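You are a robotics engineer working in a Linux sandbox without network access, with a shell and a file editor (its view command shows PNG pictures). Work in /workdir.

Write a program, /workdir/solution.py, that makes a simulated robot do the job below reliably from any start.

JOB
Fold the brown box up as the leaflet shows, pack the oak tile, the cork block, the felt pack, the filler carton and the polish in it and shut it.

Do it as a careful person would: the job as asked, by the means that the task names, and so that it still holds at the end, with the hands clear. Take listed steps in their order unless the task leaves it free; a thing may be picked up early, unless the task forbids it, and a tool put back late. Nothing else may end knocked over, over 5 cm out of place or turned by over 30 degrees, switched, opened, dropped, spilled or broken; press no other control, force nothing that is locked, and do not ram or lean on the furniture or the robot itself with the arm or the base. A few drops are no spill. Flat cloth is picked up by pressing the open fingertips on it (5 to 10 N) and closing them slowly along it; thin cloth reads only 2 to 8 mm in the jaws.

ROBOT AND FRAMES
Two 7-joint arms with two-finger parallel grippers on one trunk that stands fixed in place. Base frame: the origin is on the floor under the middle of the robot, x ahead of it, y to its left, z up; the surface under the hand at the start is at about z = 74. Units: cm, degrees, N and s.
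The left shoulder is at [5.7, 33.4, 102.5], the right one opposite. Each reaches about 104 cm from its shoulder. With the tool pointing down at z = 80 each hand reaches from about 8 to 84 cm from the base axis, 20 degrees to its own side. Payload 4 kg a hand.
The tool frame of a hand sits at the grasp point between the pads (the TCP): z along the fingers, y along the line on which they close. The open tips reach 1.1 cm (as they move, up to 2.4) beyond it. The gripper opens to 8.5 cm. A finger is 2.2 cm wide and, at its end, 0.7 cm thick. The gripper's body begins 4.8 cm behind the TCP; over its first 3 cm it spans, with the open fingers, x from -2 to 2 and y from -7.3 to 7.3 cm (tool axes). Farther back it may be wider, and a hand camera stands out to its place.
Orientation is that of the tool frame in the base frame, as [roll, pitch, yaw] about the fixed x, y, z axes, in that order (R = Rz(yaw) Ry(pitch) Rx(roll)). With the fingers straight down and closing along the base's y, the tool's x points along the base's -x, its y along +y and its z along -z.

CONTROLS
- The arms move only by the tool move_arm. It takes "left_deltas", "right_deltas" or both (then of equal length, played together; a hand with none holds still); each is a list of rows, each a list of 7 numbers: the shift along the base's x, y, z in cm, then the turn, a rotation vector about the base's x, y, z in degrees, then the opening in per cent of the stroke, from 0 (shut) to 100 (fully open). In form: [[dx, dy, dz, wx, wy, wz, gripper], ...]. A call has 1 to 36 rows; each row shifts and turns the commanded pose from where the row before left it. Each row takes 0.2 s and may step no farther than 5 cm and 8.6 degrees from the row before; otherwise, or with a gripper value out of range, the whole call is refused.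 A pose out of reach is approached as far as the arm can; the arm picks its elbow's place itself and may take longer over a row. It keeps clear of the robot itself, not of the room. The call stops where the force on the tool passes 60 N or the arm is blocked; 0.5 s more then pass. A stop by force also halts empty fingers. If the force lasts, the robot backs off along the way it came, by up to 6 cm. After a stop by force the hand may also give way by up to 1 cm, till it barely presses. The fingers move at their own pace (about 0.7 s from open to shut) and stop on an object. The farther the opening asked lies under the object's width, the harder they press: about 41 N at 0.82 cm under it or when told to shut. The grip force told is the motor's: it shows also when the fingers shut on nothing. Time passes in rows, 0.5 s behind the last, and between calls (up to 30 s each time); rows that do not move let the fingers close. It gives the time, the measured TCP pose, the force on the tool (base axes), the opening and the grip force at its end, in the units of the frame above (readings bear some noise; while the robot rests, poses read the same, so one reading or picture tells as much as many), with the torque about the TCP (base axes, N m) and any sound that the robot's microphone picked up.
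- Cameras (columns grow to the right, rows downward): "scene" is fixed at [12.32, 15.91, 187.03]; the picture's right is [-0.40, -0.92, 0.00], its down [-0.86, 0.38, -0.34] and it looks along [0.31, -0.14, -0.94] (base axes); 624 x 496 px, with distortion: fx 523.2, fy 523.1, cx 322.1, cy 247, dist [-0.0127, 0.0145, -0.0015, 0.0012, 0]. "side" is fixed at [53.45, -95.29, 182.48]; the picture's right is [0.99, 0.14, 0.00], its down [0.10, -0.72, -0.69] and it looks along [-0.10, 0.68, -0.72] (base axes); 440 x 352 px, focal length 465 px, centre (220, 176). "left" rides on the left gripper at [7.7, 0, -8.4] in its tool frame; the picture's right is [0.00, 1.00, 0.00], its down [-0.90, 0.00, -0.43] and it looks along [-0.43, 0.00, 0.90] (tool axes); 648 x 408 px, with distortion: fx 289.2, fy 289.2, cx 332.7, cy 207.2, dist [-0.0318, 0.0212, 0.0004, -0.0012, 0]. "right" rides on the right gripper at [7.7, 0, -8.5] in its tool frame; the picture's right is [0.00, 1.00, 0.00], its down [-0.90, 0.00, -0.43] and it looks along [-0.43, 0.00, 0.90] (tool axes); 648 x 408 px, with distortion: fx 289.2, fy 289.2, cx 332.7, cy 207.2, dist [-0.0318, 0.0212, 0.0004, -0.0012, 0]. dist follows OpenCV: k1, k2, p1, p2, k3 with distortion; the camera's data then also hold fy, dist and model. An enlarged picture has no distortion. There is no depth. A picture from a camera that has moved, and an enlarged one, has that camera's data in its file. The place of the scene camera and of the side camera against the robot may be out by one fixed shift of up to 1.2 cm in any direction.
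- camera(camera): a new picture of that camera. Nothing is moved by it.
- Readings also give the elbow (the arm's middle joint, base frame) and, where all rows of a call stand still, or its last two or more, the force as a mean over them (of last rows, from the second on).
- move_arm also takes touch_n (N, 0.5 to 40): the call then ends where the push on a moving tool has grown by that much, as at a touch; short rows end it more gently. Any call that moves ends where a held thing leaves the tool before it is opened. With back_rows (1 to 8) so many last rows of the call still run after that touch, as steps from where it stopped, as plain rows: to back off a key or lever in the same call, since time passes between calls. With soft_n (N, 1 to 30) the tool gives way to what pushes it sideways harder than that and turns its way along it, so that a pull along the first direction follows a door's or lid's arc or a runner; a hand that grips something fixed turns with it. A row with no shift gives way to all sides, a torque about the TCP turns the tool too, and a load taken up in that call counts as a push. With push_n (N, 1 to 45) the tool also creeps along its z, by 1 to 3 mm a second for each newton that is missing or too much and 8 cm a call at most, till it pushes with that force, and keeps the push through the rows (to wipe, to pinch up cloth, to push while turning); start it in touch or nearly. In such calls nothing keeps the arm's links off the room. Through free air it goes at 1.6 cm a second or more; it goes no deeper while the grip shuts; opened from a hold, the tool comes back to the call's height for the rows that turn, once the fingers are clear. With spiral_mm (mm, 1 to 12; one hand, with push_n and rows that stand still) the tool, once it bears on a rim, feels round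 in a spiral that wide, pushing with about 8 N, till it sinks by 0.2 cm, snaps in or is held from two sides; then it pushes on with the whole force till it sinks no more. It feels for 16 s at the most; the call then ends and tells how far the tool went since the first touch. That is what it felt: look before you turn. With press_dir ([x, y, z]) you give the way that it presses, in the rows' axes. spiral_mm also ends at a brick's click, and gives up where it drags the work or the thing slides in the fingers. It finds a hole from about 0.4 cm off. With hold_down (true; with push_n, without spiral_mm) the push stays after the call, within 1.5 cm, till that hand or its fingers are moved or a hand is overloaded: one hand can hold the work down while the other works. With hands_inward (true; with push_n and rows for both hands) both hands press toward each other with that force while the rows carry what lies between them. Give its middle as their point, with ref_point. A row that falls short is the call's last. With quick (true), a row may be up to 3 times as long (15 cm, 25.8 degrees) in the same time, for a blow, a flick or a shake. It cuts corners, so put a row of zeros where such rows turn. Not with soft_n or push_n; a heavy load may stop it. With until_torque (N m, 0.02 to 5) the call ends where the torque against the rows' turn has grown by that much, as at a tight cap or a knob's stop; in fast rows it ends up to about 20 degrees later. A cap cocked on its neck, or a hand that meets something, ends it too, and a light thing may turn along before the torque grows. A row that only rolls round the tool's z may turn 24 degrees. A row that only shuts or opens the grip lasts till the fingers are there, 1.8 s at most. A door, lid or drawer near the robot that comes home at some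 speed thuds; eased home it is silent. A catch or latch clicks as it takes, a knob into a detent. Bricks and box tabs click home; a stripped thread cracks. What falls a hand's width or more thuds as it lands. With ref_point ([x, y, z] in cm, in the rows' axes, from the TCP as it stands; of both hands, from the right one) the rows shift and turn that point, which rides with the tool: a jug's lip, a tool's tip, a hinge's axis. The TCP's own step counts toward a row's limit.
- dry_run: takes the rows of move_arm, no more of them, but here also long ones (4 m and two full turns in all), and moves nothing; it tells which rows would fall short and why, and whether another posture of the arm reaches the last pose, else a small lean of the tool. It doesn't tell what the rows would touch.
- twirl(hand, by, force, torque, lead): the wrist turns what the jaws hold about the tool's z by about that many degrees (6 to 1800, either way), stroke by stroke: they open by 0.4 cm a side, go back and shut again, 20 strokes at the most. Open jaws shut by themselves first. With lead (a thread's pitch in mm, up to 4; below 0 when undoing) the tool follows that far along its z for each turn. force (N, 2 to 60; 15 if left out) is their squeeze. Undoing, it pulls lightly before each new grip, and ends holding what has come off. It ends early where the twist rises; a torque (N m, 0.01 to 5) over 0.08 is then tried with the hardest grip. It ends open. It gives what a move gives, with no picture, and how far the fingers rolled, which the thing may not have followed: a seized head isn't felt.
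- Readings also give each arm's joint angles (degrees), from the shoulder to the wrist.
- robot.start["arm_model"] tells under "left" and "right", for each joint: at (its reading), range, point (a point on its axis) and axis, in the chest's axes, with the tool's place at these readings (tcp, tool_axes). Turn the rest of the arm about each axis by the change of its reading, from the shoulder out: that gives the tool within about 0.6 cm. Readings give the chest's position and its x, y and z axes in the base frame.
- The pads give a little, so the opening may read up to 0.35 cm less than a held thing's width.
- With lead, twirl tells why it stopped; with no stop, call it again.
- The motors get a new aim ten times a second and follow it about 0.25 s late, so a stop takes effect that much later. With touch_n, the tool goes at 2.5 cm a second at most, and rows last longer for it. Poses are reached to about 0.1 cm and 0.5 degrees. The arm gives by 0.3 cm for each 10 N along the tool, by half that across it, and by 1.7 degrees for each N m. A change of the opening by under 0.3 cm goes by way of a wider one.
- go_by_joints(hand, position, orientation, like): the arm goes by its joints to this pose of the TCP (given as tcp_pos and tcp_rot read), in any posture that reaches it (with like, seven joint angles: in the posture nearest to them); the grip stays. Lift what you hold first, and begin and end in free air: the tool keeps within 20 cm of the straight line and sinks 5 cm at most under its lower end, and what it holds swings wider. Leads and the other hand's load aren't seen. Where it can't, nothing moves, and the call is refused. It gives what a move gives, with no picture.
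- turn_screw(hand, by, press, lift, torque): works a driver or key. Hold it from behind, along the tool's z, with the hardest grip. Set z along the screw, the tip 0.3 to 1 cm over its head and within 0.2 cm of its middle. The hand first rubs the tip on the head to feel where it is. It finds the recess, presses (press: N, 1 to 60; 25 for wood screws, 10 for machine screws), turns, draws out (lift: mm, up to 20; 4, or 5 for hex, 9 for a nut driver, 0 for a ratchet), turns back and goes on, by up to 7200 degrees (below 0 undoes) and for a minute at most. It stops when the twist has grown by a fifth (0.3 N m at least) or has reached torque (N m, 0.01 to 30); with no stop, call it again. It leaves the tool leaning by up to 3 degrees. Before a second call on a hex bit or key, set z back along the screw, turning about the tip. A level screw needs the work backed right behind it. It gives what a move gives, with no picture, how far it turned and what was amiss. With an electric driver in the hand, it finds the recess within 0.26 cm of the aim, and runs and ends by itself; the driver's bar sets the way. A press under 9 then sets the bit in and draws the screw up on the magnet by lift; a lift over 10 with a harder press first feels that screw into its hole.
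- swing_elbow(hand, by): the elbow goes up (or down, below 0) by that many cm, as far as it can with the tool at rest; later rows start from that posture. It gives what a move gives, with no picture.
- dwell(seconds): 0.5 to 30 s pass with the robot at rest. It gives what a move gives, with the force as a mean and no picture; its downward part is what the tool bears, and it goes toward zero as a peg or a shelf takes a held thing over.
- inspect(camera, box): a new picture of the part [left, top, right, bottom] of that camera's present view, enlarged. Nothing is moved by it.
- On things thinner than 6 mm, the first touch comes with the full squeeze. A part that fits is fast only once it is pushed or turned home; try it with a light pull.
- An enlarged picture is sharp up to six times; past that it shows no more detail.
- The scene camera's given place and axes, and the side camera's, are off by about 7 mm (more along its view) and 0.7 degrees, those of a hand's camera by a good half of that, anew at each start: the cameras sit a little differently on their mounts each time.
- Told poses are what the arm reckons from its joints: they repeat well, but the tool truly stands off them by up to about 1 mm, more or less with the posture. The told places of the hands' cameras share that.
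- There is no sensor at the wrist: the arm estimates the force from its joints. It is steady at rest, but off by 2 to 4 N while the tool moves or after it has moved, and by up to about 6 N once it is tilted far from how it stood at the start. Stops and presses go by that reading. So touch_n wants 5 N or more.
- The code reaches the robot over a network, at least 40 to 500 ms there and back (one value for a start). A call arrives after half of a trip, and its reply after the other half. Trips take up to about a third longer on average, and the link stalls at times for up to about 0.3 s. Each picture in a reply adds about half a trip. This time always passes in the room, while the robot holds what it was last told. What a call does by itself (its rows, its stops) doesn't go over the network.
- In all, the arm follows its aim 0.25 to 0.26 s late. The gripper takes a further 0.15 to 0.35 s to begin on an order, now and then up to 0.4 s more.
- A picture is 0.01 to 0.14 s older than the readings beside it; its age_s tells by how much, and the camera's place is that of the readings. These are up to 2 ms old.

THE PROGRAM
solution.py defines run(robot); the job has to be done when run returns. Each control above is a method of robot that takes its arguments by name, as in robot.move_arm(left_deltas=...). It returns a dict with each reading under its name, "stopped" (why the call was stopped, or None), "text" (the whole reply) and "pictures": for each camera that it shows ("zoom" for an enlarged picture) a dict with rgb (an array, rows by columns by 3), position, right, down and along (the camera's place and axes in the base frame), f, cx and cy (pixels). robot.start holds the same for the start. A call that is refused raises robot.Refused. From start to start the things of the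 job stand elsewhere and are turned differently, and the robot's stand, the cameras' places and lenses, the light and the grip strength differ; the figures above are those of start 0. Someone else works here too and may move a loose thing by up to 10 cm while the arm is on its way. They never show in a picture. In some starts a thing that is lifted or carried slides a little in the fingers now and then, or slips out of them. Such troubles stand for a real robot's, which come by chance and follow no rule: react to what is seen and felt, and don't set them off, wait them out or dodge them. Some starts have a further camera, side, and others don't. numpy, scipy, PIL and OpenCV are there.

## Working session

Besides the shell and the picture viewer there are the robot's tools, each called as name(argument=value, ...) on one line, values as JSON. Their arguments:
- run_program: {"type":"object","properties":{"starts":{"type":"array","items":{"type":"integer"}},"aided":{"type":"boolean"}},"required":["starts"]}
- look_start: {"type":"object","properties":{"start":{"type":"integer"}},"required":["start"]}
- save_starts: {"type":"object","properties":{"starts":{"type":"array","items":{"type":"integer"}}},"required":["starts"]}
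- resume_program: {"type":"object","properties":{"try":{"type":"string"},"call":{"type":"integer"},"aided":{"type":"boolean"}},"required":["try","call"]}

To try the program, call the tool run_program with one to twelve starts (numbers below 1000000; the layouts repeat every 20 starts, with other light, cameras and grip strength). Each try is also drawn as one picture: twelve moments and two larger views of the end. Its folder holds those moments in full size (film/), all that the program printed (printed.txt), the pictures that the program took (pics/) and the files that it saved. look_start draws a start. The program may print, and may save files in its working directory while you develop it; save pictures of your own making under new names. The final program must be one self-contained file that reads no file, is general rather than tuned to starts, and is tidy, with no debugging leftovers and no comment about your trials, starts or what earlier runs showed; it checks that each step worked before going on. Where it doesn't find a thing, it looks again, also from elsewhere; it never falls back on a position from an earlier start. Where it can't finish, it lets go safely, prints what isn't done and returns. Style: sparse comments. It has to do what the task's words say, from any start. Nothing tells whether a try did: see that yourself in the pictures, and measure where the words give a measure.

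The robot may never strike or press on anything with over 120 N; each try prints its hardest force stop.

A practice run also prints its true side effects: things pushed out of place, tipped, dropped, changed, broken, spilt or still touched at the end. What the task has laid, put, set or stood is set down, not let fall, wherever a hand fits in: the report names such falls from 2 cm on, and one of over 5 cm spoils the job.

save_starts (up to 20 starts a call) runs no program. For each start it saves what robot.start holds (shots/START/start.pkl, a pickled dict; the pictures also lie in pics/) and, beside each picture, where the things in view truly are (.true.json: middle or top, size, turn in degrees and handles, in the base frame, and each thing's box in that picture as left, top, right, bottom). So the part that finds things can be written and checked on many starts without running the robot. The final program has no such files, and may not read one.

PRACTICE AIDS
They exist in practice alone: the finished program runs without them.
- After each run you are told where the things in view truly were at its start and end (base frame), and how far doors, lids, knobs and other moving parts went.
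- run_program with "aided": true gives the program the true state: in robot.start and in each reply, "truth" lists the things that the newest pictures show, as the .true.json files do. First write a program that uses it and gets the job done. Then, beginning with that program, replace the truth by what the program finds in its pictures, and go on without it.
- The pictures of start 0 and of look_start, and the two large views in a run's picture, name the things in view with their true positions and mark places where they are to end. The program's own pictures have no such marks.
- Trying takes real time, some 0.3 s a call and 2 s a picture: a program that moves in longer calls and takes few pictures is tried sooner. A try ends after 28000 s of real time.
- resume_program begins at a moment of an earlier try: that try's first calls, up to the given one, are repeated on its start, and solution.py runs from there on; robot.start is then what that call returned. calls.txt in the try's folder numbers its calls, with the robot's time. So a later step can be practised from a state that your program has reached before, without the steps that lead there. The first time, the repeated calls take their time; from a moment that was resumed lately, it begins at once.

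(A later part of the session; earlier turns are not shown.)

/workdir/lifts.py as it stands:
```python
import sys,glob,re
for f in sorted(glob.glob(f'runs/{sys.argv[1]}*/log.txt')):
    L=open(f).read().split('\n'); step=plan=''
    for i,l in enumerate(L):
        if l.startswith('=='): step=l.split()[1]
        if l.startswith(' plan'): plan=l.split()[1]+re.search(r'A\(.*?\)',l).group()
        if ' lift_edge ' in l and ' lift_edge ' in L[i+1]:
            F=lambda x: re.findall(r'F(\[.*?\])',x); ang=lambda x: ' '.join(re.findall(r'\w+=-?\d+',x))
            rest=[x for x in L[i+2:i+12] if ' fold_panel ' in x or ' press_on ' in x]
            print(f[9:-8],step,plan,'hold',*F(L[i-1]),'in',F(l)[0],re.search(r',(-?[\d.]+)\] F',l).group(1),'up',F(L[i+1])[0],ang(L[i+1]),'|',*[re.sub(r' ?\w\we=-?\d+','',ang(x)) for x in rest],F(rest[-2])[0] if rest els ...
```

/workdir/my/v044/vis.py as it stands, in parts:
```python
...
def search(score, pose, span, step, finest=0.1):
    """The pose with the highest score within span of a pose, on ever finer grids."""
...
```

run_program(starts=[0,1,2,3,5,7,8,9], aided=true)

```text
start 0: the program ran to its end; ended at 647 s after 416 calls; force stops 0; side effects: none; picture: runs/044_start0/film.png
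truly, at the start (base frame, cm): brown box middle [49.1, 3.0, 74.1], turned -19.0 degrees; oak tile middle [72.7, 48.7, 74.9], turned 90.0 degrees; brown box inside top [49.2, 3.2, 74.3], turned -19.0 degrees; cork block middle [42.5, 42.2, 74.9], turned 64.0 degrees; felt pack middle [41.7, -38.6, 74.9], turned -134.0 degrees; filler carton middle [40.6, -24.7, 74.8], turned -48.0 degrees; polish middle [30.2, -24.5, 74.9], turned 159.0 degrees; brown box lid middle [57.4, 27.4, 74.1], turned to 0.0 degrees (shut 90.0, open 0.0); brown box left lid wing middle [46.5, 31.4, 74.1], turned to 0.0 degrees (shut 90.0, open 0.0); brown box lid flap middle [61.4, 38.9, 74.1], turned to 0.0 degrees (shut 90.0, open 0.0); brown box back wall middle [53.4, 15.4, 74.1], turned to -0.0 degrees (shut 90.0, open 0.0); brown box right lid wing middle [68.6, 23.9, 74.1], turned to 0.0 degrees (shut 90.0, open 0.0); brown box left back ear middle [41.4, 19.4, 74.1], turned to 0.0 degrees (shut 90.0, open 0.0); brown box inner wall middle [43.1, -14.6, 74.1], turned to 0.0 degrees (shut 90.0, open 0.0); brown box right back ear middle [65.3, 11.3, 74.1], turned to 0.0 degrees (shut 90.0, open 0.0); brown box wall top middle [44.0, -12.1, 74.1], turned to 0.0 degrees (shut 90.0, open 0.0)
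truly, at the end (base frame, cm): brown box wall top middle [45.1, -6.6, 79.0], turned to 94.2 degrees (shut 90.0, open 0.0); brown box lid flap middle [45.4, -5.8, 76.8], turned to 86.5 degrees (shut 90.0, open 0.0); brown box front wall middle [45.0, -6.9, 76.6], turned to 89.5 degrees (shut 90.0, open 0.0); brown box inner wall middle [45.2, -6.3, 76.6], turned to 85.0 degrees (shut 90.0, open 0.0); brown box lid middle [48.8, 3.8, 78.9], turned to 93.1 degrees (shut 90.0, open 0.0); brown box right lid wing middle [57.7, 0.3, 77.0], turned to 92.1 degrees (shut 90.0, open 0.0); brown box right side middle [58.1, -0.2, 76.6], turned to 91.0 degrees (shut 90.0, open 0.0); brown box back wall middle [52.1, 13.3, 76.6], turned to 87.5 degrees (shut 90.0, open 0.0); brown box left lid wing middle [39.5, 6.7, 77.0], turned to 90.9 degrees (shut 90.0, open 0.0); brown box left side middle [39.0, 6.5, 76.6], turned to 91.2 degrees (shut 90.0, open 0.0); leaflet middle [79.0, -4.9, 87.3], turned -102.0 degrees
truly, parts that move: brown box lid turns from 90 (shut) to 0 (open) degrees: 0 at the start, -1.6 to 93.1 on the way, 93.1 at the end; brown box left lid wing turns from 90 (shut) to 0 (open) degrees: 0 at the start, 0 to 156.2 on the way, 90.9 at the end; brown box lid flap turns from 90 (shut) to 0 (open) degrees: 0 at the start, 0 to 103.3 on the way, 86.5 at the end; brown box back wall turns from 90 (shut) to 0 (open) degrees: -0 at the start, -0.2 to 90.6 on the way, 87.5 at the end; brown box right lid wing turns from 90 (shut) to 0 (open) degrees: 0 at the start, 0 to 158.3 on the way, 92.1 at the end; brown box left back ear turns from 90 (shut) to 0 (open) degrees: 0 at the start, -76.4 to 164.5 on the way, 89.5 at the end; brown box inner wall turns from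 90 (shut) to 0 (open) degrees: 0 at the start, -0.8 to 109.5 on the way, 85 at the end; brown box right back ear turns from 90 (shut) to 0 (open) degrees: 0 at the start, -77.6 to 162.8 on the way, 89.5 at the end
Could not fold the near wing up: the near wing is bent by only 7 degrees
DONE #416 t646 cpu111

start 1: the program ran to its end; ended at 622 s after 380 calls; force stops 0; side effects: none; picture: runs/044_start1/film.png
truly, at the start (base frame, cm): brown box middle [55.3, -22.0, 74.1], turned -7.0 degrees; oak tile middle [73.5, 34.9, 74.9], turned 96.0 degrees; brown box inside top [55.4, -21.8, 74.3], turned -7.0 degrees; cork block middle [58.6, 29.9, 74.9], turned -173.0 degrees; felt pack middle [56.9, -53.2, 74.9], turned -126.0 degrees; filler carton middle [65.6, -56.8, 74.8], turned 85.0 degrees; polish middle [44.9, -49.2, 74.9], turned -78.0 degrees; brown box lid middle [58.4, 3.6, 74.1], turned to 0.0 degrees (shut 90.0, open 0.0); brown box left lid wing middle [46.8, 5.3, 74.1], turned to 0.0 degrees (shut 90.0, open 0.0); brown box lid flap middle [59.8, 15.6, 74.1], turned to 0.0 degrees (shut 90.0, open 0.0); brown box right lid wing middle [70.0, 2.5, 74.1], turned to 0.0 degrees (shut 90.0, open 0.0); brown box inner wall middle [53.1, -40.5, 74.1], turned to 0.0 degrees (shut 90.0, open 0.0); brown box back wall middle [56.9, -8.9, 74.1], turned to -0.0 degrees (shut 90.0, open 0.0); brown box wall top middle [53.5, -37.8, 74.1], turned to 0.0 degrees (shut 90.0, open 0.0); brown box left back ear middle [44.4, -7.5, 74.1], turned to 0.0 degrees (shut 90.0, open 0.0); brown box front wall middle [53.8, -35.0, 74.1], turned to -0.0 degrees (shut 90.0, open 0.0)
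truly, at the end (base frame, cm): brown box wall top middle [53.6, -32.4, 79.0], turned to 94.2 degrees (shut 90.0, open 0.0); brown box lid flap middle [53.7, -31.6, 76.8], turned to 86.4 degrees (shut 90.0, open 0.0); brown box front wall middle [53.5, -32.7, 76.6], turned to 89.5 degrees (shut 90.0, open 0.0); brown box inner wall middle [53.6, -32.0, 76.6], turned to 84.9 degrees (shut 90.0, open 0.0); brown box lid middle [55.0, -21.5, 78.9], turned to 93.3 degrees (shut 90.0, open 0.0); brown box back wall middle [56.4, -11.5, 76.6], turned to 87.5 degrees (shut 90.0, open 0.0); brown box left lid wing middle [45.4, -20.5, 77.0], turned to 91.1 degrees (shut 90.0, open 0.0); brown box right lid wing middle [64.6, -23.1, 77.0], turned to 91.0 degrees (shut 90.0, open 0.0); brown box left side middle [44.9, -20.8, 76.6], turned to 91.0 degrees (shut 90.0, open 0.0); brown box right side middle [65.0, -23.5, 76.6], turned to 91.2 degrees (shut 90.0, open 0.0); leaflet middle [89.4, -21.2, 87.3], turned -96.0 degrees
truly, parts that move: brown box lid turns from 90 (shut) to 0 (open) degrees: 0 at the start, -1.6 to 93.3 on the way, 93.3 at the end; brown box left lid wing turns from 90 (shut) to 0 (open) degrees: 0 at the start, 0 to 156.5 on the way, 91.1 at the end; brown box lid flap turns from 90 (shut) to 0 (open) degrees: 0 at the start, 0 to 104 on the way, 86.4 at the end; brown box right lid wing turns from 90 (shut) to 0 (open) degrees: 0 at the start, 0 to 156.7 on the way, 91 at the end; brown box inner wall turns from 90 (shut) to 0 (open) degrees: 0 at the start, -1 to 109.5 on the way, 84.9 at the end; brown box back wall turns from 90 (shut) to 0 (open) degrees: -0 at the start, -0.2 to 90.6 on the way, 87.5 at the end; brown box wall top turns from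 90 (shut) to 0 (open) degrees: 0 at the start, 0 to 98.4 on the way, 94.2 at the end; brown box left back ear turns from 90 (shut) to 0 (open) degrees: 0 at the start, -74.6 to 163.7 on the way, 89.5 at the end
DONE #380 t621 cpu105

start 2: the program ran to its end; ended at 609 s after 398 calls; force stops 0; side effects: none; picture: runs/044_start2/film.png
truly, at the start (base frame, cm): brown box middle [47.2, -24.2, 74.1], turned -13.0 degrees; oak tile middle [43.1, 25.7, 74.9], turned 97.0 degrees; brown box inside top [47.2, -24.0, 74.3], turned -13.0 degrees; cork block middle [51.6, 34.6, 74.9], turned -77.0 degrees; felt pack middle [44.3, -56.7, 74.9], turned -112.0 degrees; filler carton middle [55.6, -54.3, 74.8], turned -169.0 degrees; polish middle [31.0, -56.1, 74.9], turned 108.0 degrees; brown box inner wall middle [43.0, -42.3, 74.1], turned to 0.0 degrees (shut 90.0, open 0.0); brown box wall top middle [43.6, -39.7, 74.1], turned to 0.0 degrees (shut 90.0, open 0.0); brown box front wall middle [44.2, -37.0, 74.1], turned to -0.0 degrees (shut 90.0, open 0.0); brown box left front ear middle [31.9, -34.3, 74.1], turned to -0.0 degrees (shut 90.0, open 0.0); brown box right front ear middle [56.5, -39.9, 74.1], turned to -0.0 degrees (shut 90.0, open 0.0); brown box left side middle [34.9, -21.3, 74.1], turned to 0.0 degrees (shut 90.0, open 0.0); brown box left lid wing middle [41.6, 3.8, 74.1], turned to 0.0 degrees (shut 90.0, open 0.0); brown box left back ear middle [37.8, -8.6, 74.1], turned to 0.0 degrees (shut 90.0, open 0.0); brown box right side middle [59.5, -27.0, 74.1], turned to 0.0 degrees (shut 90.0, open 0.0)
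truly, at the end (base frame, cm): brown box wall top middle [44.4, -34.0, 79.0], turned to 94.0 degrees (shut 90.0, open 0.0); brown box lid flap middle [44.6, -33.2, 76.8], turned to 86.5 degrees (shut 90.0, open 0.0); brown box front wall middle [44.3, -34.3, 76.6], turned to 89.4 degrees (shut 90.0, open 0.0); brown box inner wall middle [44.5, -33.6, 76.6], turned to 85.2 degrees (shut 90.0, open 0.0); brown box lid middle [47.1, -23.3, 78.9], turned to 93.2 degrees (shut 90.0, open 0.0); brown box back wall middle [49.6, -13.5, 76.6], turned to 87.5 degrees (shut 90.0, open 0.0); brown box right lid wing middle [56.4, -25.9, 77.0], turned to 91.8 degrees (shut 90.0, open 0.0); brown box left lid wing middle [37.7, -21.2, 77.0], turned to 92.4 degrees (shut 90.0, open 0.0); brown box right side middle [56.7, -26.4, 76.6], turned to 90.8 degrees (shut 90.0, open 0.0); brown box left side middle [37.1, -21.4, 76.6], turned to 90.4 degrees (shut 90.0, open 0.0); leaflet middle [79.4, -28.6, 87.3], turned -102.0 degrees
truly, parts that move: brown box inner wall turns from 90 (shut) to 0 (open) degrees: 0 at the start, -1.5 to 108.9 on the way, 85.2 at the end; brown box wall top turns from 90 (shut) to 0 (open) degrees: 0 at the start, 0 to 98.3 on the way, 94 at the end; brown box front wall turns from 90 (shut) to 0 (open) degrees: -0 at the start, -0 to 90.6 on the way, 89.4 at the end; brown box left front ear turns from 90 (shut) to 0 (open) degrees: -0 at the start, -76.8 to 160.8 on the way, 89.6 at the end; brown box right front ear turns from 90 (shut) to 0 (open) degrees: -0 at the start, -76.7 to 163.6 on the way, 89.6 at the end; brown box left side turns from 90 (shut) to 0 (open) degrees: 0 at the start, 0 to 160.3 on the way, 90.4 at the end; brown box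 left lid wing turns from 90 (shut) to 0 (open) degrees: 0 at the start, 0 to 158.4 on the way, 92.4 at the end; brown box left back ear turns from 90 (shut) to 0 (open) degrees: 0 at the start, -76.7 to 163.6 on the way, 89.5 at the end
Could not pack the felt pack: it is not squarely between the fingers
DONE #398 t609 cpu110

start 3: the program ran to its end; ended at 735 s after 481 calls; force stops 0; side effects: none; picture: runs/044_start3/film.png
truly, at the start (base frame, cm): brown box middle [47.6, -5.7, 74.1], turned -17.0 degrees; oak tile middle [75.3, 39.3, 74.9], turned 30.0 degrees; brown box inside top [47.7, -5.6, 74.3], turned -17.0 degrees; cork block middle [42.1, 40.5, 74.9], turned 159.0 degrees; felt pack middle [36.0, -44.4, 74.9], turned 15.0 degrees; filler carton middle [54.7, -41.6, 74.8], turned -138.0 degrees; polish middle [34.1, -32.1, 74.9], turned -92.0 degrees; brown box inner wall middle [42.0, -23.5, 74.1], turned to 0.0 degrees (shut 90.0, open 0.0); brown box wall top middle [42.9, -20.9, 74.1], turned to 0.0 degrees (shut 90.0, open 0.0); brown box front wall middle [43.7, -18.3, 74.1], turned to -0.0 degrees (shut 90.0, open 0.0); brown box right front ear middle [55.7, -22.2, 74.1], turned to -0.0 degrees (shut 90.0, open 0.0); brown box left back ear middle [39.5, 10.5, 74.1], turned to 0.0 degrees (shut 90.0, open 0.0); brown box back wall middle [51.6, 6.8, 74.1], turned to -0.0 degrees (shut 90.0, open 0.0); brown box left lid wing middle [44.3, 22.6, 74.1], turned to 0.0 degrees (shut 90.0, open 0.0); brown box left front ear middle [31.6, -14.6, 74.1], turned to -0.0 degrees (shut 90.0, open 0.0); brown box lid middle [55.3, 18.8, 74.1], turned to 0.0 degrees (shut 90.0, open 0.0)
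truly, at the end (base frame, cm): brown box middle [47.5, -6.0, 74.1], turned -17.0 degrees; brown box inside top [47.5, -5.8, 74.3], turned -17.0 degrees; brown box wall top middle [44.5, -15.9, 79.0], turned to 94.2 degrees (shut 90.0, open 0.0); brown box lid flap middle [44.7, -15.1, 76.7], turned to 86.3 degrees (shut 90.0, open 0.0); brown box inner wall middle [44.6, -15.5, 76.6], turned to 85.0 degrees (shut 90.0, open 0.0); brown box front wall middle [44.4, -16.2, 76.6], turned to 89.4 degrees (shut 90.0, open 0.0); brown box back wall middle [50.6, 4.3, 76.6], turned to 87.5 degrees (shut 90.0, open 0.0); brown box lid middle [47.7, -5.3, 78.9], turned to 93.4 degrees (shut 90.0, open 0.0); brown box left lid wing middle [38.4, -2.8, 77.0], turned to 92.2 degrees (shut 90.0, open 0.0); brown box left side middle [37.8, -3.0, 76.6], turned to 90.9 degrees (shut 90.0, open 0.0); brown box right lid wing middle [56.8, -8.4, 77.0], turned to 92.0 degrees (shut 90.0, open 0.0); brown box right side middle [57.2, -9.0, 76.6], turned to 90.9 degrees (shut 90.0, open 0.0); leaflet middle [79.2, -10.8, 87.3], turned -103.0 degrees
truly, parts that move: brown box inner wall turns from 90 (shut) to 0 (open) degrees: 0 at the start, -1.6 to 109 on the way, 85 at the end; brown box wall top turns from 90 (shut) to 0 (open) degrees: 0 at the start, 0 to 98.4 on the way, 94.2 at the end; brown box front wall turns from 90 (shut) to 0 (open) degrees: -0 at the start, -0 to 90.6 on the way, 89.4 at the end; brown box right front ear turns from 90 (shut) to 0 (open) degrees: -0 at the start, -77.3 to 165.3 on the way, 89.6 at the end; brown box left back ear turns from 90 (shut) to 0 (open) degrees: 0 at the start, -75.3 to 163.8 on the way, 89.5 at the end; brown box back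 wall turns from 90 (shut) to 0 (open) degrees: -0 at the start, -0.2 to 90.6 on the way, 87.5 at the end; brown box left lid wing turns from 90 (shut) to 0 (open) degrees: 0 at the start, 0 to 157.8 on the way, 92.2 at the end; brown box left front ear turns from 90 (shut) to 0 (open) degrees: -0 at the start, -75.3 to 164.6 on the way, 89.6 at the end
Could not shut the lid: the lid is bent by only 85 degrees
Could not shut the lid: the finger has missed the flap
Could not shut the lid: the finger has missed the flap
Could not shut the lid: the finger has missed the flap
Could not shut the lid: the finger has missed the flap
FAILED shut the lid

start 5: the program ran to its end; ended at 640 s after 405 calls; force stops 0; side effects: none; picture: runs/044_start5/film.png
truly, at the start (base frame, cm): brown box middle [40.1, -16.7, 74.1], turned -19.0 degrees; oak tile middle [71.5, 20.8, 74.9], turned 163.0 degrees; brown box inside top [40.2, -16.5, 74.3], turned -19.0 degrees; cork block middle [42.8, 38.4, 74.9], turned 48.0 degrees; felt pack middle [43.6, -49.9, 74.9], turned 147.0 degrees; filler carton middle [53.1, -53.1, 74.8], turned 173.0 degrees; polish middle [27.5, -43.5, 74.9], turned -50.0 degrees; brown box right front ear middle [47.8, -33.3, 74.1], turned to -0.0 degrees (shut 90.0, open 0.0); brown box right lid wing middle [59.5, 4.2, 74.1], turned to 0.0 degrees (shut 90.0, open 0.0); brown box lid middle [48.4, 7.7, 74.1], turned to 0.0 degrees (shut 90.0, open 0.0); brown box right back ear middle [56.3, -8.4, 74.1], turned to 0.0 degrees (shut 90.0, open 0.0); brown box inner wall middle [34.1, -34.4, 74.1], turned to 0.0 degrees (shut 90.0, open 0.0); brown box back wall middle [44.4, -4.3, 74.1], turned to -0.0 degrees (shut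 90.0, open 0.0); brown box wall top middle [35.0, -31.8, 74.1], turned to 0.0 degrees (shut 90.0, open 0.0); brown box front wall middle [35.9, -29.1, 74.1], turned to -0.0 degrees (shut 90.0, open 0.0); brown box lid flap middle [52.3, 19.2, 74.1], turned to 0.0 degrees (shut 90.0, open 0.0)
truly, at the end (base frame, cm): brown box wall top middle [36.3, -26.6, 79.0], turned to 94.3 degrees (shut 90.0, open 0.0); brown box lid flap middle [36.5, -25.8, 76.9], turned to 86.7 degrees (shut 90.0, open 0.0); brown box front wall middle [36.1, -26.9, 76.6], turned to 89.5 degrees (shut 90.0, open 0.0); brown box inner wall middle [36.4, -26.3, 76.6], turned to 84.9 degrees (shut 90.0, open 0.0); brown box lid middle [39.9, -16.2, 79.0], turned to 92.9 degrees (shut 90.0, open 0.0); brown box right lid wing middle [48.9, -19.7, 77.0], turned to 92.9 degrees (shut 90.0, open 0.0); brown box right side middle [49.2, -20.2, 76.6], turned to 91.3 degrees (shut 90.0, open 0.0); brown box back wall middle [43.3, -6.7, 76.6], turned to 87.4 degrees (shut 90.0, open 0.0); brown box left lid wing middle [30.7, -13.3, 77.0], turned to 92.0 degrees (shut 90.0, open 0.0); brown box left side middle [30.2, -13.5, 76.6], turned to 91.0 degrees (shut 90.0, open 0.0); leaflet middle [74.4, -22.2, 87.3], turned -98.0 degrees
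truly, parts that move: brown box right front ear turns from 90 (shut) to 0 (open) degrees: -0 at the start, -76.3 to 165.3 on the way, 89.6 at the end; brown box right lid wing turns from 90 (shut) to 0 (open) degrees: 0 at the start, 0 to 159.3 on the way, 92.9 at the end; brown box lid turns from 90 (shut) to 0 (open) degrees: 0 at the start, -1.6 to 92.9 on the way, 92.9 at the end; brown box right back ear turns from 90 (shut) to 0 (open) degrees: 0 at the start, -76.3 to 162.5 on the way, 89.5 at the end; brown box inner wall turns from 90 (shut) to 0 (open) degrees: 0 at the start, -1.1 to 109.4 on the way, 84.9 at the end; brown box back wall turns from 90 (shut) to 0 (open) degrees: -0 at the start, -0.2 to 90.6 on the way, 87.4 at the end; brown box wall top turns from 90 (shut) to 0 (open) degrees: 0 at the start, 0 to 98.3 on the way, 94.3 at the end; brown box front wall turns from 90 (shut) to 0 (open) degrees: -0 at the start, -0 to 90.6 on the way, 89.5 at the end
Could not fold the near side up: the near side is bent by only -0 degrees
DONE #405 t639 cpu107

start 7: the program ran to its end; ended at 432 s after 291 calls; force stops 0; side effects: none; picture: runs/044_start7/film.png
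truly, at the start (base frame, cm): brown box middle [42.2, 1.1, 74.1], turned 11.0 degrees; oak tile middle [40.7, 58.7, 74.9], turned -40.0 degrees; brown box inside top [42.1, 1.2, 74.3], turned 11.0 degrees; cork block middle [36.5, 48.4, 74.9], turned -25.0 degrees; felt pack middle [36.0, -34.7, 74.9], turned 145.0 degrees; filler carton middle [50.4, -32.5, 74.8], turned 16.0 degrees; polish middle [26.5, -22.9, 74.9], turned 68.0 degrees; brown box inner wall middle [45.8, -17.2, 74.1], turned to 0.0 degrees (shut 90.0, open 0.0); brown box wall top middle [45.3, -14.5, 74.1], turned to -0.0 degrees (shut 90.0, open 0.0); brown box front wall middle [44.7, -11.8, 74.1], turned to -0.0 degrees (shut 90.0, open 0.0); brown box right front ear middle [57.1, -9.4, 74.1], turned to -0.0 degrees (shut 90.0, open 0.0); brown box right back ear middle [51.9, 16.4, 74.1], turned to 0.0 degrees (shut 90.0, open 0.0); brown box right lid wing middle [48.4, 28.9, 74.1], turned to 0.0 degrees (shut 90.0, open 0.0); brown box left front ear middle [32.4, -14.4, 74.1], turned to -0.0 degrees (shut 90.0, open 0.0); brown box back wall middle [39.6, 13.9, 74.1], turned to -0.0 degrees (shut 90.0, open 0.0); brown box lid middle [37.1, 26.3, 74.1], turned to 0.0 degrees (shut 90.0, open 0.0)
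truly, at the end (base frame, cm): brown box middle [41.9, 5.5, 74.1], turned -7.0 degrees; oak tile middle [40.7, 58.7, 74.9], turned -40.0 degrees; brown box inside top [41.9, 5.7, 74.3], turned -7.0 degrees; cork block middle [36.6, 49.1, 74.9], turned -14.0 degrees; felt pack middle [36.0, -34.7, 74.9], turned 145.0 degrees; filler carton middle [50.4, -32.5, 74.8], turned 16.0 degrees; polish middle [26.5, -22.9, 74.9], turned 68.0 degrees; brown box inner wall middle [40.5, -6.2, 79.4], turned to 68.5 degrees (shut 90.0, open 0.0); brown box wall top middle [40.2, -8.4, 78.1], turned to 39.7 degrees (shut 90.0, open 0.0); brown box front wall middle [40.4, -6.7, 76.0], turned to 47.2 degrees (shut 90.0, open 0.0); brown box left front ear middle [33.5, -4.0, 76.5], turned to 88.1 degrees (shut 90.0, open 0.0); brown box right back ear middle [50.4, 14.8, 76.5], turned to 92.1 degrees (shut 90.0, open 0.0); brown box right front ear middle [47.8, -5.6, 76.5], turned to 89.2 degrees (shut 90.0, open 0.0); brown box left back ear middle [35.8, 16.4, 76.5], turned to 95.0 degrees (shut 90.0, open 0.0); brown box back wall middle [43.5, 18.5, 74.2], turned to 0.2 degrees (shut 90.0, open 0.0); brown box right side middle [51.9, 4.3, 76.6], turned to 91.7 degrees (shut 90.0, open 0.0)
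truly, parts that move: brown box inner wall turns from 90 (shut) to 0 (open) degrees: 0 at the start, -0.6 to 118.2 on the way, 68.5 at the end; brown box wall top turns from 90 (shut) to 0 (open) degrees: -0 at the start, -0 to 76.1 on the way, 39.7 at the end; brown box front wall turns from 90 (shut) to 0 (open) degrees: -0 at the start, -0 to 90.6 on the way, 47.2 at the end; brown box right front ear turns from 90 (shut) to 0 (open) degrees: -0 at the start, -77.3 to 163.7 on the way, 89.2 at the end; brown box right back ear turns from 90 (shut) to 0 (open) degrees: 0 at the start, -77.3 to 163.8 on the way, 92.1 at the end; brown box right lid wing turns from 90 (shut) to 0 (open) degrees: 0 at the start, 0 to 0 on the way, 0 at the end; brown box left front ear turns from 90 (shut) to 0 (open) degrees: -0 at the start, -77.1 to 94.1 on the way, 88.1 at the end; brown box back wall turns from 90 (shut) to 0 (open) degrees: -0 at the start, -0 to 0.5 on the way, 0.2 at the end
Could not lock the front wall: stopped in row 4 (right hand): the held thing left the tool; the commanded pose is now the measured one
Could not lock the front wall: the front wall is bent by only 38 degrees
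Could not lock the front wall: the front wall is bent by only 37 degrees
Could not lock the front wall: the front wall is bent by only 40 degrees
Could not lock the front wall: the front wall is bent by only 45 degrees
FAILED lock the front wall

start 8: the program ran to its end; ended at 735 s after 408 calls; force stops 0; side effects: none; picture: runs/044_start8/film.png
truly, at the start (base frame, cm): brown box middle [48.7, -6.7, 74.1], turned -21.0 degrees; oak tile middle [40.8, 34.7, 74.9], turned -125.0 degrees; brown box inside top [48.8, -6.5, 74.3], turned -21.0 degrees; cork block middle [61.7, 44.0, 74.9], turned 39.0 degrees; felt pack middle [48.3, -37.4, 74.9], turned 89.0 degrees; filler carton middle [60.5, -35.5, 74.8], turned 6.0 degrees; polish middle [56.9, -48.4, 74.9], turned 11.0 degrees; brown box left lid wing middle [47.4, 21.9, 74.1], turned to 0.0 degrees (shut 90.0, open 0.0); brown box lid middle [58.1, 17.3, 74.1], turned to 0.0 degrees (shut 90.0, open 0.0); brown box back wall middle [53.5, 5.6, 74.1], turned to -0.0 degrees (shut 90.0, open 0.0); brown box left back ear middle [41.8, 10.1, 74.1], turned to 0.0 degrees (shut 90.0, open 0.0); brown box right front ear middle [55.6, -23.6, 74.1], turned to -0.0 degrees (shut 90.0, open 0.0); brown box lid flap middle [62.6, 28.6, 74.1], turned to 0.0 degrees (shut 90.0, open 0.0); brown box inner wall middle [41.9, -24.0, 74.1], turned to 0.0 degrees (shut 90.0, open 0.0); brown box right lid wing middle [69.1, 13.4, 74.1], turned to 0.0 degrees (shut 90.0, open 0.0); brown box wall top middle [42.9, -21.5, 74.1], turned to 0.0 degrees (shut 90.0, open 0.0)
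truly, at the end (base frame, cm): brown box inside top [48.7, -6.5, 74.3], turned -21.0 degrees; brown box wall top middle [44.9, -16.3, 79.0], turned to 94.4 degrees (shut 90.0, open 0.0); brown box lid flap middle [45.2, -15.6, 76.8], turned to 86.5 degrees (shut 90.0, open 0.0); brown box front wall middle [44.7, -16.6, 76.6], turned to 89.5 degrees (shut 90.0, open 0.0); brown box inner wall middle [45.0, -16.0, 76.6], turned to 84.7 degrees (shut 90.0, open 0.0); brown box lid middle [48.9, -6.0, 78.9], turned to 93.2 degrees (shut 90.0, open 0.0); brown box back wall middle [52.5, 3.4, 76.6], turned to 87.5 degrees (shut 90.0, open 0.0); brown box left lid wing middle [39.8, -2.8, 77.0], turned to 92.5 degrees (shut 90.0, open 0.0); brown box right lid wing middle [57.7, -9.8, 77.0], turned to 92.3 degrees (shut 90.0, open 0.0); brown box left side middle [39.2, -3.0, 76.6], turned to 91.4 degrees (shut 90.0, open 0.0); brown box right side middle [58.0, -10.3, 76.6], turned to 91.4 degrees (shut 90.0, open 0.0); leaflet middle [79.4, -11.2, 87.3], turned -96.0 degrees
truly, parts that move: brown box left lid wing turns from 90 (shut) to 0 (open) degrees: 0 at the start, 0 to 158.1 on the way, 92.5 at the end; brown box lid turns from 90 (shut) to 0 (open) degrees: 0 at the start, -1.6 to 93.2 on the way, 93.2 at the end; brown box back wall turns from 90 (shut) to 0 (open) degrees: -0 at the start, -0.2 to 90.6 on the way, 87.5 at the end; brown box left back ear turns from 90 (shut) to 0 (open) degrees: 0 at the start, -75.4 to 164.5 on the way, 89.5 at the end; brown box right front ear turns from 90 (shut) to 0 (open) degrees: -0 at the start, -76.7 to 164.5 on the way, 89.6 at the end; brown box lid flap turns from 90 (shut) to 0 (open) degrees: 0 at the start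, 0 to 104.4 on the way, 86.5 at the end; brown box inner wall turns from 90 (shut) to 0 (open) degrees: 0 at the start, -0.7 to 108.2 on the way, 84.7 at the end; brown box right lid wing turns from 90 (shut) to 0 (open) degrees: 0 at the start, 0 to 157.6 on the way, 92.3 at the end
Could not pack the oak tile: it is not squarely between the fingers
DONE #408 t733 cpu110

start 9: the program ran to its end; ended at 664 s after 380 calls; force stops 0; side effects: none; picture: runs/044_start9/film.png
truly, at the start (base frame, cm): brown box middle [50.8, -6.3, 74.1], turned -15.0 degrees; oak tile middle [49.2, 44.8, 74.9], turned 105.0 degrees; brown box inside top [50.8, -6.2, 74.3], turned -15.0 degrees; cork block middle [58.3, 55.1, 74.9], turned -29.0 degrees; felt pack middle [67.5, -40.9, 74.9], turned -120.0 degrees; filler carton middle [63.6, -29.2, 74.8], turned -16.0 degrees; polish middle [42.4, -35.0, 74.9], turned 153.0 degrees; brown box right front ear middle [59.4, -22.4, 74.1], turned to -0.0 degrees (shut 90.0, open 0.0); brown box front wall middle [47.3, -19.0, 74.1], turned to -0.0 degrees (shut 90.0, open 0.0); brown box wall top middle [46.6, -21.7, 74.1], turned to 0.0 degrees (shut 90.0, open 0.0); brown box inner wall middle [45.9, -24.3, 74.1], turned to 0.0 degrees (shut 90.0, open 0.0); brown box left lid wing middle [46.4, 21.9, 74.1], turned to 0.0 degrees (shut 90.0, open 0.0); brown box right side middle [62.9, -9.7, 74.1], turned to 0.0 degrees (shut 90.0, open 0.0); brown box lid middle [57.5, 18.5, 74.1], turned to 0.0 degrees (shut 90.0, open 0.0); brown box left front ear middle [35.1, -15.8, 74.1], turned to -0.0 degrees (shut 90.0, open 0.0); brown box lid flap middle [60.7, 30.2, 74.1], turned to 0.0 degrees (shut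 90.0, open 0.0)
truly, at the end (base frame, cm): brown box wall top middle [47.8, -16.4, 79.0], turned to 94.4 degrees (shut 90.0, open 0.0); brown box lid flap middle [48.0, -15.6, 76.7], turned to 86.3 degrees (shut 90.0, open 0.0); brown box front wall middle [47.7, -16.7, 76.6], turned to 89.5 degrees (shut 90.0, open 0.0); brown box inner wall middle [47.9, -16.0, 76.6], turned to 84.8 degrees (shut 90.0, open 0.0); brown box lid middle [50.8, -5.7, 78.9], turned to 93.4 degrees (shut 90.0, open 0.0); brown box right lid wing middle [59.9, -8.6, 76.9], turned to 93.7 degrees (shut 90.0, open 0.0); brown box right side middle [60.3, -9.1, 76.6], turned to 91.1 degrees (shut 90.0, open 0.0); brown box back wall middle [53.4, 4.0, 76.6], turned to 87.5 degrees (shut 90.0, open 0.0); brown box left lid wing middle [41.4, -3.4, 76.9], turned to 91.6 degrees (shut 90.0, open 0.0); brown box left side middle [40.8, -3.7, 76.6], turned to 91.2 degrees (shut 90.0, open 0.0); leaflet middle [84.9, -3.8, 87.3], turned -98.0 degrees
truly, parts that move: brown box right front ear turns from 90 (shut) to 0 (open) degrees: -0 at the start, -76.2 to 163.9 on the way, 89.6 at the end; brown box front wall turns from 90 (shut) to 0 (open) degrees: -0 at the start, -0 to 90.6 on the way, 89.5 at the end; brown box wall top turns from 90 (shut) to 0 (open) degrees: 0 at the start, 0 to 98.3 on the way, 94.4 at the end; brown box inner wall turns from 90 (shut) to 0 (open) degrees: 0 at the start, -1.6 to 108.4 on the way, 84.8 at the end; brown box left lid wing turns from 90 (shut) to 0 (open) degrees: 0 at the start, 0 to 156.5 on the way, 91.6 at the end; brown box right side turns from 90 (shut) to 0 (open) degrees: 0 at the start, 0 to 160.2 on the way, 91.1 at the end; brown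 box lid turns from 90 (shut) to 0 (open) degrees: 0 at the start, -1.6 to 93.4 on the way, 93.4 at the end; brown box left front ear turns from 90 (shut) to 0 (open) degrees: -0 at the start, -76 to 165.3 on the way, 89.6 at the end
DONE #380 t663 cpu104
```

```bash
cd /workdir && mkdir -p my/v044 && cp geo.py vis.py rig.py plan.py job.py my/v044/
awk '/^== 4 /{f=1} /^== 5/{f=0} /^== 7/{f=1} f' runs/044_start7/log.txt | cut -c1-170 | head -52
```

```text
== 4 fold the near front ear in #61 t106
 plan r c3 [-16.3,-12.4,6]A(-0;8,-16) sw32 + l c3 [0,6,9]A(180;8,8) sw32 gap3.7
 #62 t117 travel l:[0,6,9] F[1,-1,-1] r:[-16.4,-12.5,6] F[2,-1,1] 
 look #66 err[-0,-0,0.4] no-oak
 #67 t120 hold_down l:[-0,6,1.3] F[0,1,-1] r:[-16.4,-12.5,2.3] F[2,1,0] 
 #68 t122 hold_down l:[-0,6,0.4] F[-1,2,26] 
 #69 t127 fold_ear r:[-7.8,-7.9,2.1] F[-1,-27,13] box[-0.3,2.2,-8.4,0] Nfe=94 
 #70 t128 fold_ear r:[-7.5,-4.7,1.9] F[-12,-25,13] box[0.7,4.7,-14.4,0] 
 #71 t130 rise l:[0.7,6.9,9] F[1,-0,-2] r:[-7.6,-4.8,9] F[2,-1,1] box[0.8,4.9,-15.4,0] 
 MOVED #75 err[-0.1,0,0.6] Nfe=90/94 Fs=91/88 no-oak
== 7 raise the front wall #105 t176
 plan r c7 [0,-23,9]A(-90;8,-0) sw12 + l c3 [0,6,9]A(90;-0,8) sw32 gap7.3
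 #106 t183 travel l:[0,6.1,9] F[0,1,-0] r:[-0,-23.1,9] F[1,1,0] box[-0,-0,0,0] 
 elbow left 11->32.0 q[10,30,-20,109,3,39,-113]
 look #111 err[0,0,-0.1] Ns=86/83 Nfe=91/55 Ffe=96/92
 #112 t189 hold_down l:[-0,6,1.3] F[0,-1,-0] r:[-0.1,-22.8,0.9] F[2,1,-0] 
 #113 t191 hold_down l:[-0.1,6,0.3] F[1,5,41] r:[-0,-22.8,0.1] F[1,-1,8] 
 #114 t192 lift_edge r:[-0,-22.1,0.1] F[2,-15,8] 
 #115 t196 lift_edge r:[-0,-19.9,5.7] F[2,-8,3] iw=14 wt=18 fw=20 Ns=79 
 #117 t200 raise_front r:[-0.1,-22.7,0.1] F[2,1,1] iw=-1 wt=5 fw=4 
 #119 t211 raise_front r:[0,-6.5,3.6] F[2,0,5] iw=67 wt=61 fw=91 Nfe=94 Ns=86 
 #120 t213 rise r:[0,-6.5,12] F[3,0,0] iw=36 wt=32 fw=50 
 #121 t215 rise l:[-0.1,6,9] F[1,1,-1] Nfe=84 
 look #125 err[-0,0,-0.1] wt=66/32 iw=0/36 Nfe=91/84 Ffe=96/93
== 8 lock the front wall #125 t215
 plan r c2 [0,-18.9,11.5]A(0;-0,-0) sw32 + l c1 [0,6,9]A(90;-0,8) sw32 gap6.4
 #126 t221 travel l:[0,6,9] F[1,-0,-1] r:[0,-18.8,11.5] F[3,1,1] w5.87/0 
 look #130 err[0,0,-0.1] wt=65/32 iw=0/36 Nfe=91/84 Ffe=96/93
 #131 t224 hold_down l:[-0,6,1.3] F[1,1,0] r:[0,-18.9,7.3] F[2,1,1] w5.87/0 
 #132 t226 hold_down l:[0,6.1,0.4] F[2,6,38] 
 #133 t227 persist r:[-0.1,-15.6,7.3] F[4,-0,0] w5.83/0 fw=53 
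 #134 t228 persist r:[-0.1,-12.7,7.4] F[2,-1,0] w5.83/0 iw=38 wt=36 fw=69 Nfe=87 
 #135 t230 persist r:[-0,-11.1,6.3] F[3,-0,1] w5.83/0 iw=44 wt=42 fw=78 
 #136 t231 persist r:[-0,-10,4.7] F[3,0,3] w5.87/0 iw=51 wt=50 fw=86 Nfe=89 
 #137 t232 persist r:[-0,-10,2.6] F[3,0,5] w5.87/0 iw=64 wt=63 fw=90 Nfe=93 
 #138 t233 persist r:[-0,-9.2,1.9] F[3,3,2] w4.03/1 iw=70 wt=69 fw=87 Ffe=89 Nfe=89 
 #139 t234 persist r:[-0,-9.6,0.9] F[4,1,-0] w2.77/2 iw=81 wt=76 Ns=88 
 #140 t236 persist r:[-0,-10.4,1.1] F[0,-2,4] w0.94/30 iw=110 wt=70 fw=90 
 #141 t238 persist r:[-0.1,-10.2,1] F[3,2,2] w3.02/1 iw=96 wt=66 fw=88 
 #142 t239 persist r:[-0,-10.3,6.9] F[2,2,-1] w2.99/0 iw=58 wt=40 fw=50 Nfe=86 
 #143 t240 lock_front r:[-0.1,-10.3,6.7] F[2,-2,3] w0.72/29 
 #144 t243 lock_front r:[-0,-10.2,5.2] F[2,-2,28] iw=75 wt=51 fw=40 Ffe=94 Nfe=88 Ns=91 
STOP #145 stopped in row 4 (right hand): the held thing left the tool; the commanded pose is now the measured one
 #145 t244 lock_front r:[-0.1,-10.2,5.3] F[2,-1,1] Ffe=93 
TROUBLE #145 stopped in row 4 (right hand): the held thing left the tool; the commanded pose is now the measured one
 #146 t245 let_go r:[-0.1,-10.2,8.3] F[3,1,0] iw=57 wt=40 fw=42 
 #147 t246 rise r:[-0.1,-10.3,9] F[3,0,-0] 
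 #148 t247 let_go l:[-0,6.4,3.3] F[-0,-1,-0] 
 #149 t248 rise l:[0.1,6.3,9] F[0,-1,-1] 
 look #153 err[-0,0.1,-0.1] wt=61/40 iw=0/57 Nfe=91/88 Fs=92/88 Ffe=96/93
 plan r c14 [0,-16.9,8.7]A(0;-0,-40) sw-12 + l c8 [0,6,9]A(90;8,8) sw32 gap6.5
 #154 t252 travel l:[0,6.1,8.9] F[1,0,-1] r:[0,-15.6,8.8] F[1,1,1] w8.53/0 Fs=90 
```

```bash
cd /workdir && for d in runs/041* runs/044*; do echo -n "${d#runs/} "; awk '/^== 7/{f=1} /^== 9/{f=0} f' $d/log.txt | python3 -c "
import sys,re
st={};out=[];pin=0
for l in sys.stdin:
    if not l.startswith(' #'): continue
    st.update({k:v for k,v in re.findall(r'(\w+)=(-?\d+) ',l)})
    tag=l.split()[2]; s='%s/%s/%s'%(st.get('fw'),st.get('wt'),st.get('iw'))
    if tag=='lift_edge' and 'wt' in st: out.append('lift '+s)
    if tag=='raise_front' and int(st.get('fw',0))>70: out.append('curl '+s+' sides %s,%s'%(st.get('Ns'),st.get('Fs')))
    if re.search(r'w0\.9\d/',l) and not pin: pin=1; out.append('pre '+prev)
    elif pin==1: pin=2; out.append('open '+s)
    if not re.search(r'w1\.\d\d/',l): prev=s
print(' | '.join(out))"; done; python3 lifts.py 044 | grep -E "\]  \||Nw=[0-9] " | cut -c1-140
```

```text
041_start24 lift 14/28/14 | curl 91/98/20 sides 91,None
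041_start25 lift 17/23/14 | curl 90/99/21 sides 85,91 | pre 88/86/69 | open 90/78/100
041_start30 lift 13/31/15 | curl 91/98/17 sides 90,None | pre 88/97/54 | open 90/79/100
041_start33 lift 14/29/14 | curl 91/98/20 sides 91,None
041_start34 lift 12/31/14 | curl 91/98/22 sides 90,None
041_start35 lift 16/23/14 | curl 91/70/54 sides None,None | pre 89/96/58 | open 89/74/104
044_start0 lift 16/23/14 | curl 91/98/20 sides 91,None | pre 88/96/55 | open 90/79/100
044_start1 lift 14/28/14 | curl 91/98/22 sides 90,None | pre 88/93/67 | open 90/78/100
044_start2 lift 17/22/14 | curl 91/98/23 sides None,91 | pre 88/97/56 | open 90/78/101
044_start3 lift None/4/-2 | curl 91/98/22 sides 91,None | pre 87/85/79 | open 90/78/101
044_start5 lift 17/21/14 | curl 91/98/22 sides 90,90 | pre 88/92/60 | open 90/78/101
044_start7 lift 20/18/14 | curl 91/61/67 sides 86,None | pre 87/76/81 | open 88/66/96
044_start8 lift 17/23/14 | curl 91/98/21 sides 91,None | pre 89/98/55 | open 89/79/100
044_start9 lift None/5/-2 | curl 91/98/22 sides 91,None | pre 88/84/80 | open 90/78/101
start0 9 rA(-180;-0,-14) hold [6,0,40] [0,-3,5] in [-14,-0,6] 0.2 up [0,-0,-2]  |   [0,-0,-1]
start0 9 rA(-180;-0,-21) hold [6,-2,41] [-0,-1,5] in [-15,-3,6] 0.2 up [2,-1,-1] Nw=4 | Nw=155 Nw=92 [1,1,5]
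start5 1 lA(-180;-0,-0) hold [8,0,39] [0,-0,-0] in [-26,2,4] -0.3 up [1,-1,-1]  |   [0,-1,1]
```

```bash
cd /workdir && f() { sed 's/ \(bw\|lid\|[NF]s\|[NF][fb]e\|flap\|[NF]w\)=[-0-9]*\/[-0-9]*//g' | cut -c1-160; }; grep -B6 -A8 "TROUBLE.*squarely" runs/044_start2/log.txt | grep -v "let_go\|rise\|elbow" | f; grep -B7 -A8 "TROUBLE.*squarely" runs/044_start8/log.txt | grep -v "let_go\|rise\|elbow"| f;  grep -B2 -A6 "TROUBLE.*lid is bent" runs/044_start3/log.txt | grep "look\|MOVED"| cut -c1-170; for s in 0 1 2 5 8 9; do tail -2 runs/044_start$s/log.txt | head -1; done
```

```text
 #278 t448 travel l:[-0,22.1,18] F[-1,1,-0] r:[5.2,-32.1,6.1] F[-1,2,-2] w7.63/0 
 look #282 err[-0.1,-0.1,0.4]
 #283 t451 pick_up r:[5.1,-32,2.5] F[0,1,-1] w7.63/0 
 #284 t453 pick_up r:[5.1,-32.1,0.1] F[-1,-1,-1] w7.63/0 
 #285 t455 pick_up r:[5.1,-32.1,0.1] F[-2,-1,-0] w4.72/0 
 #286 t456 pick_up r:[5.1,-32.1,0.1] F[-2,-1,-1] w7.63/0 
TROUBLE #286 it is not squarely between the fingers
 look #293 err[-0.1,-0.1,0.4]
 plan l c8 [-6,22,18]A(-90;-0,-0) sw32 + r c1 [0,-10,18]A(90;-0,-0) sw32 gap12.5
 #294 t465 travel l:[-6,22.1,17.9] F[-1,2,1] r:[-0,-10,18] F[-1,-1,-2] 
 look #298 err[-0.1,-0.1,0.4]
 plan r c7 [7.7,-24.3,6.1]A(80;2,9) sw32 + l c8 [-6,22,18]A(-90;-0,-0) sw32 gap10.1
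 #224 t434 travel l:[-22.1,35.7,6.2] F[0,0,-1] w6.59/0 r:[0,-17.8,18] F[0,-1,2] lid=-2 
 look #229 err[-0,0.1,-0.4]
 #230 t441 pick_up l:[-22.3,35.7,2.7] F[-1,0,-2] w6.59/0 box[0.1,-0.1,0.4,0] 
 #231 t442 pick_up l:[-22.3,35.6,0.2] F[0,0,1] w6.59/0 
 #232 t444 pick_up l:[-22.3,35.6,0.2] F[1,-0,1] w3.72/0 
 #233 t446 pick_up l:[-22.3,35.6,0.2] F[0,0,0] w6.59/0 
TROUBLE #233 it is not squarely between the fingers
 look #240 err[-0,0.1,-0.4]
 plan l c2 [0,22,18]A(-90;-0,-0) sw32 + r c6 [0,-10,18]A(90;-0,-0) sw32 gap11.4
 #241 t457 travel l:[-0.1,22,18] F[0,1,-2] r:[0,-10,18] F[1,1,1] 
 look #246 err[-0.1,0.1,-0.5]
 look #396 err[-0,0.1,0.2] lid=85/93 flap=90/86 Nbe=94/90 Nw=96/92 Fw=95/92
 look #402 err[0,0.1,0.2] lid=85/93 flap=90/86 Nbe=94/90 Nw=97/92 Fw=95/92
 look #416 err[0.1,0.1,-0.2] flap=90/86 Nbe=94/90 Fbe=96/90
 look #380 err[0,0,0.2] lid=89/93 flap=90/86 Nbe=96/90 Nw=96/91 Fbe=98/93
 look #398 err[-0,-0,-0.5] lid=90/93 flap=90/86 Nw=96/92 Fbe=98/93
 look #405 err[-0,0.1,-0.7] flap=90/87 Nbe=100/90 Nw=95/92 Fbe=97/90
 look #408 err[-0,0.1,-0.6] flap=90/86 Nbe=100/90 Fbe=96/90
 look #380 err[-0.1,0.1,-0.5] lid=89/93 flap=90/86 Nbe=100/90 Fbe=95/92 Fw=97/94
```

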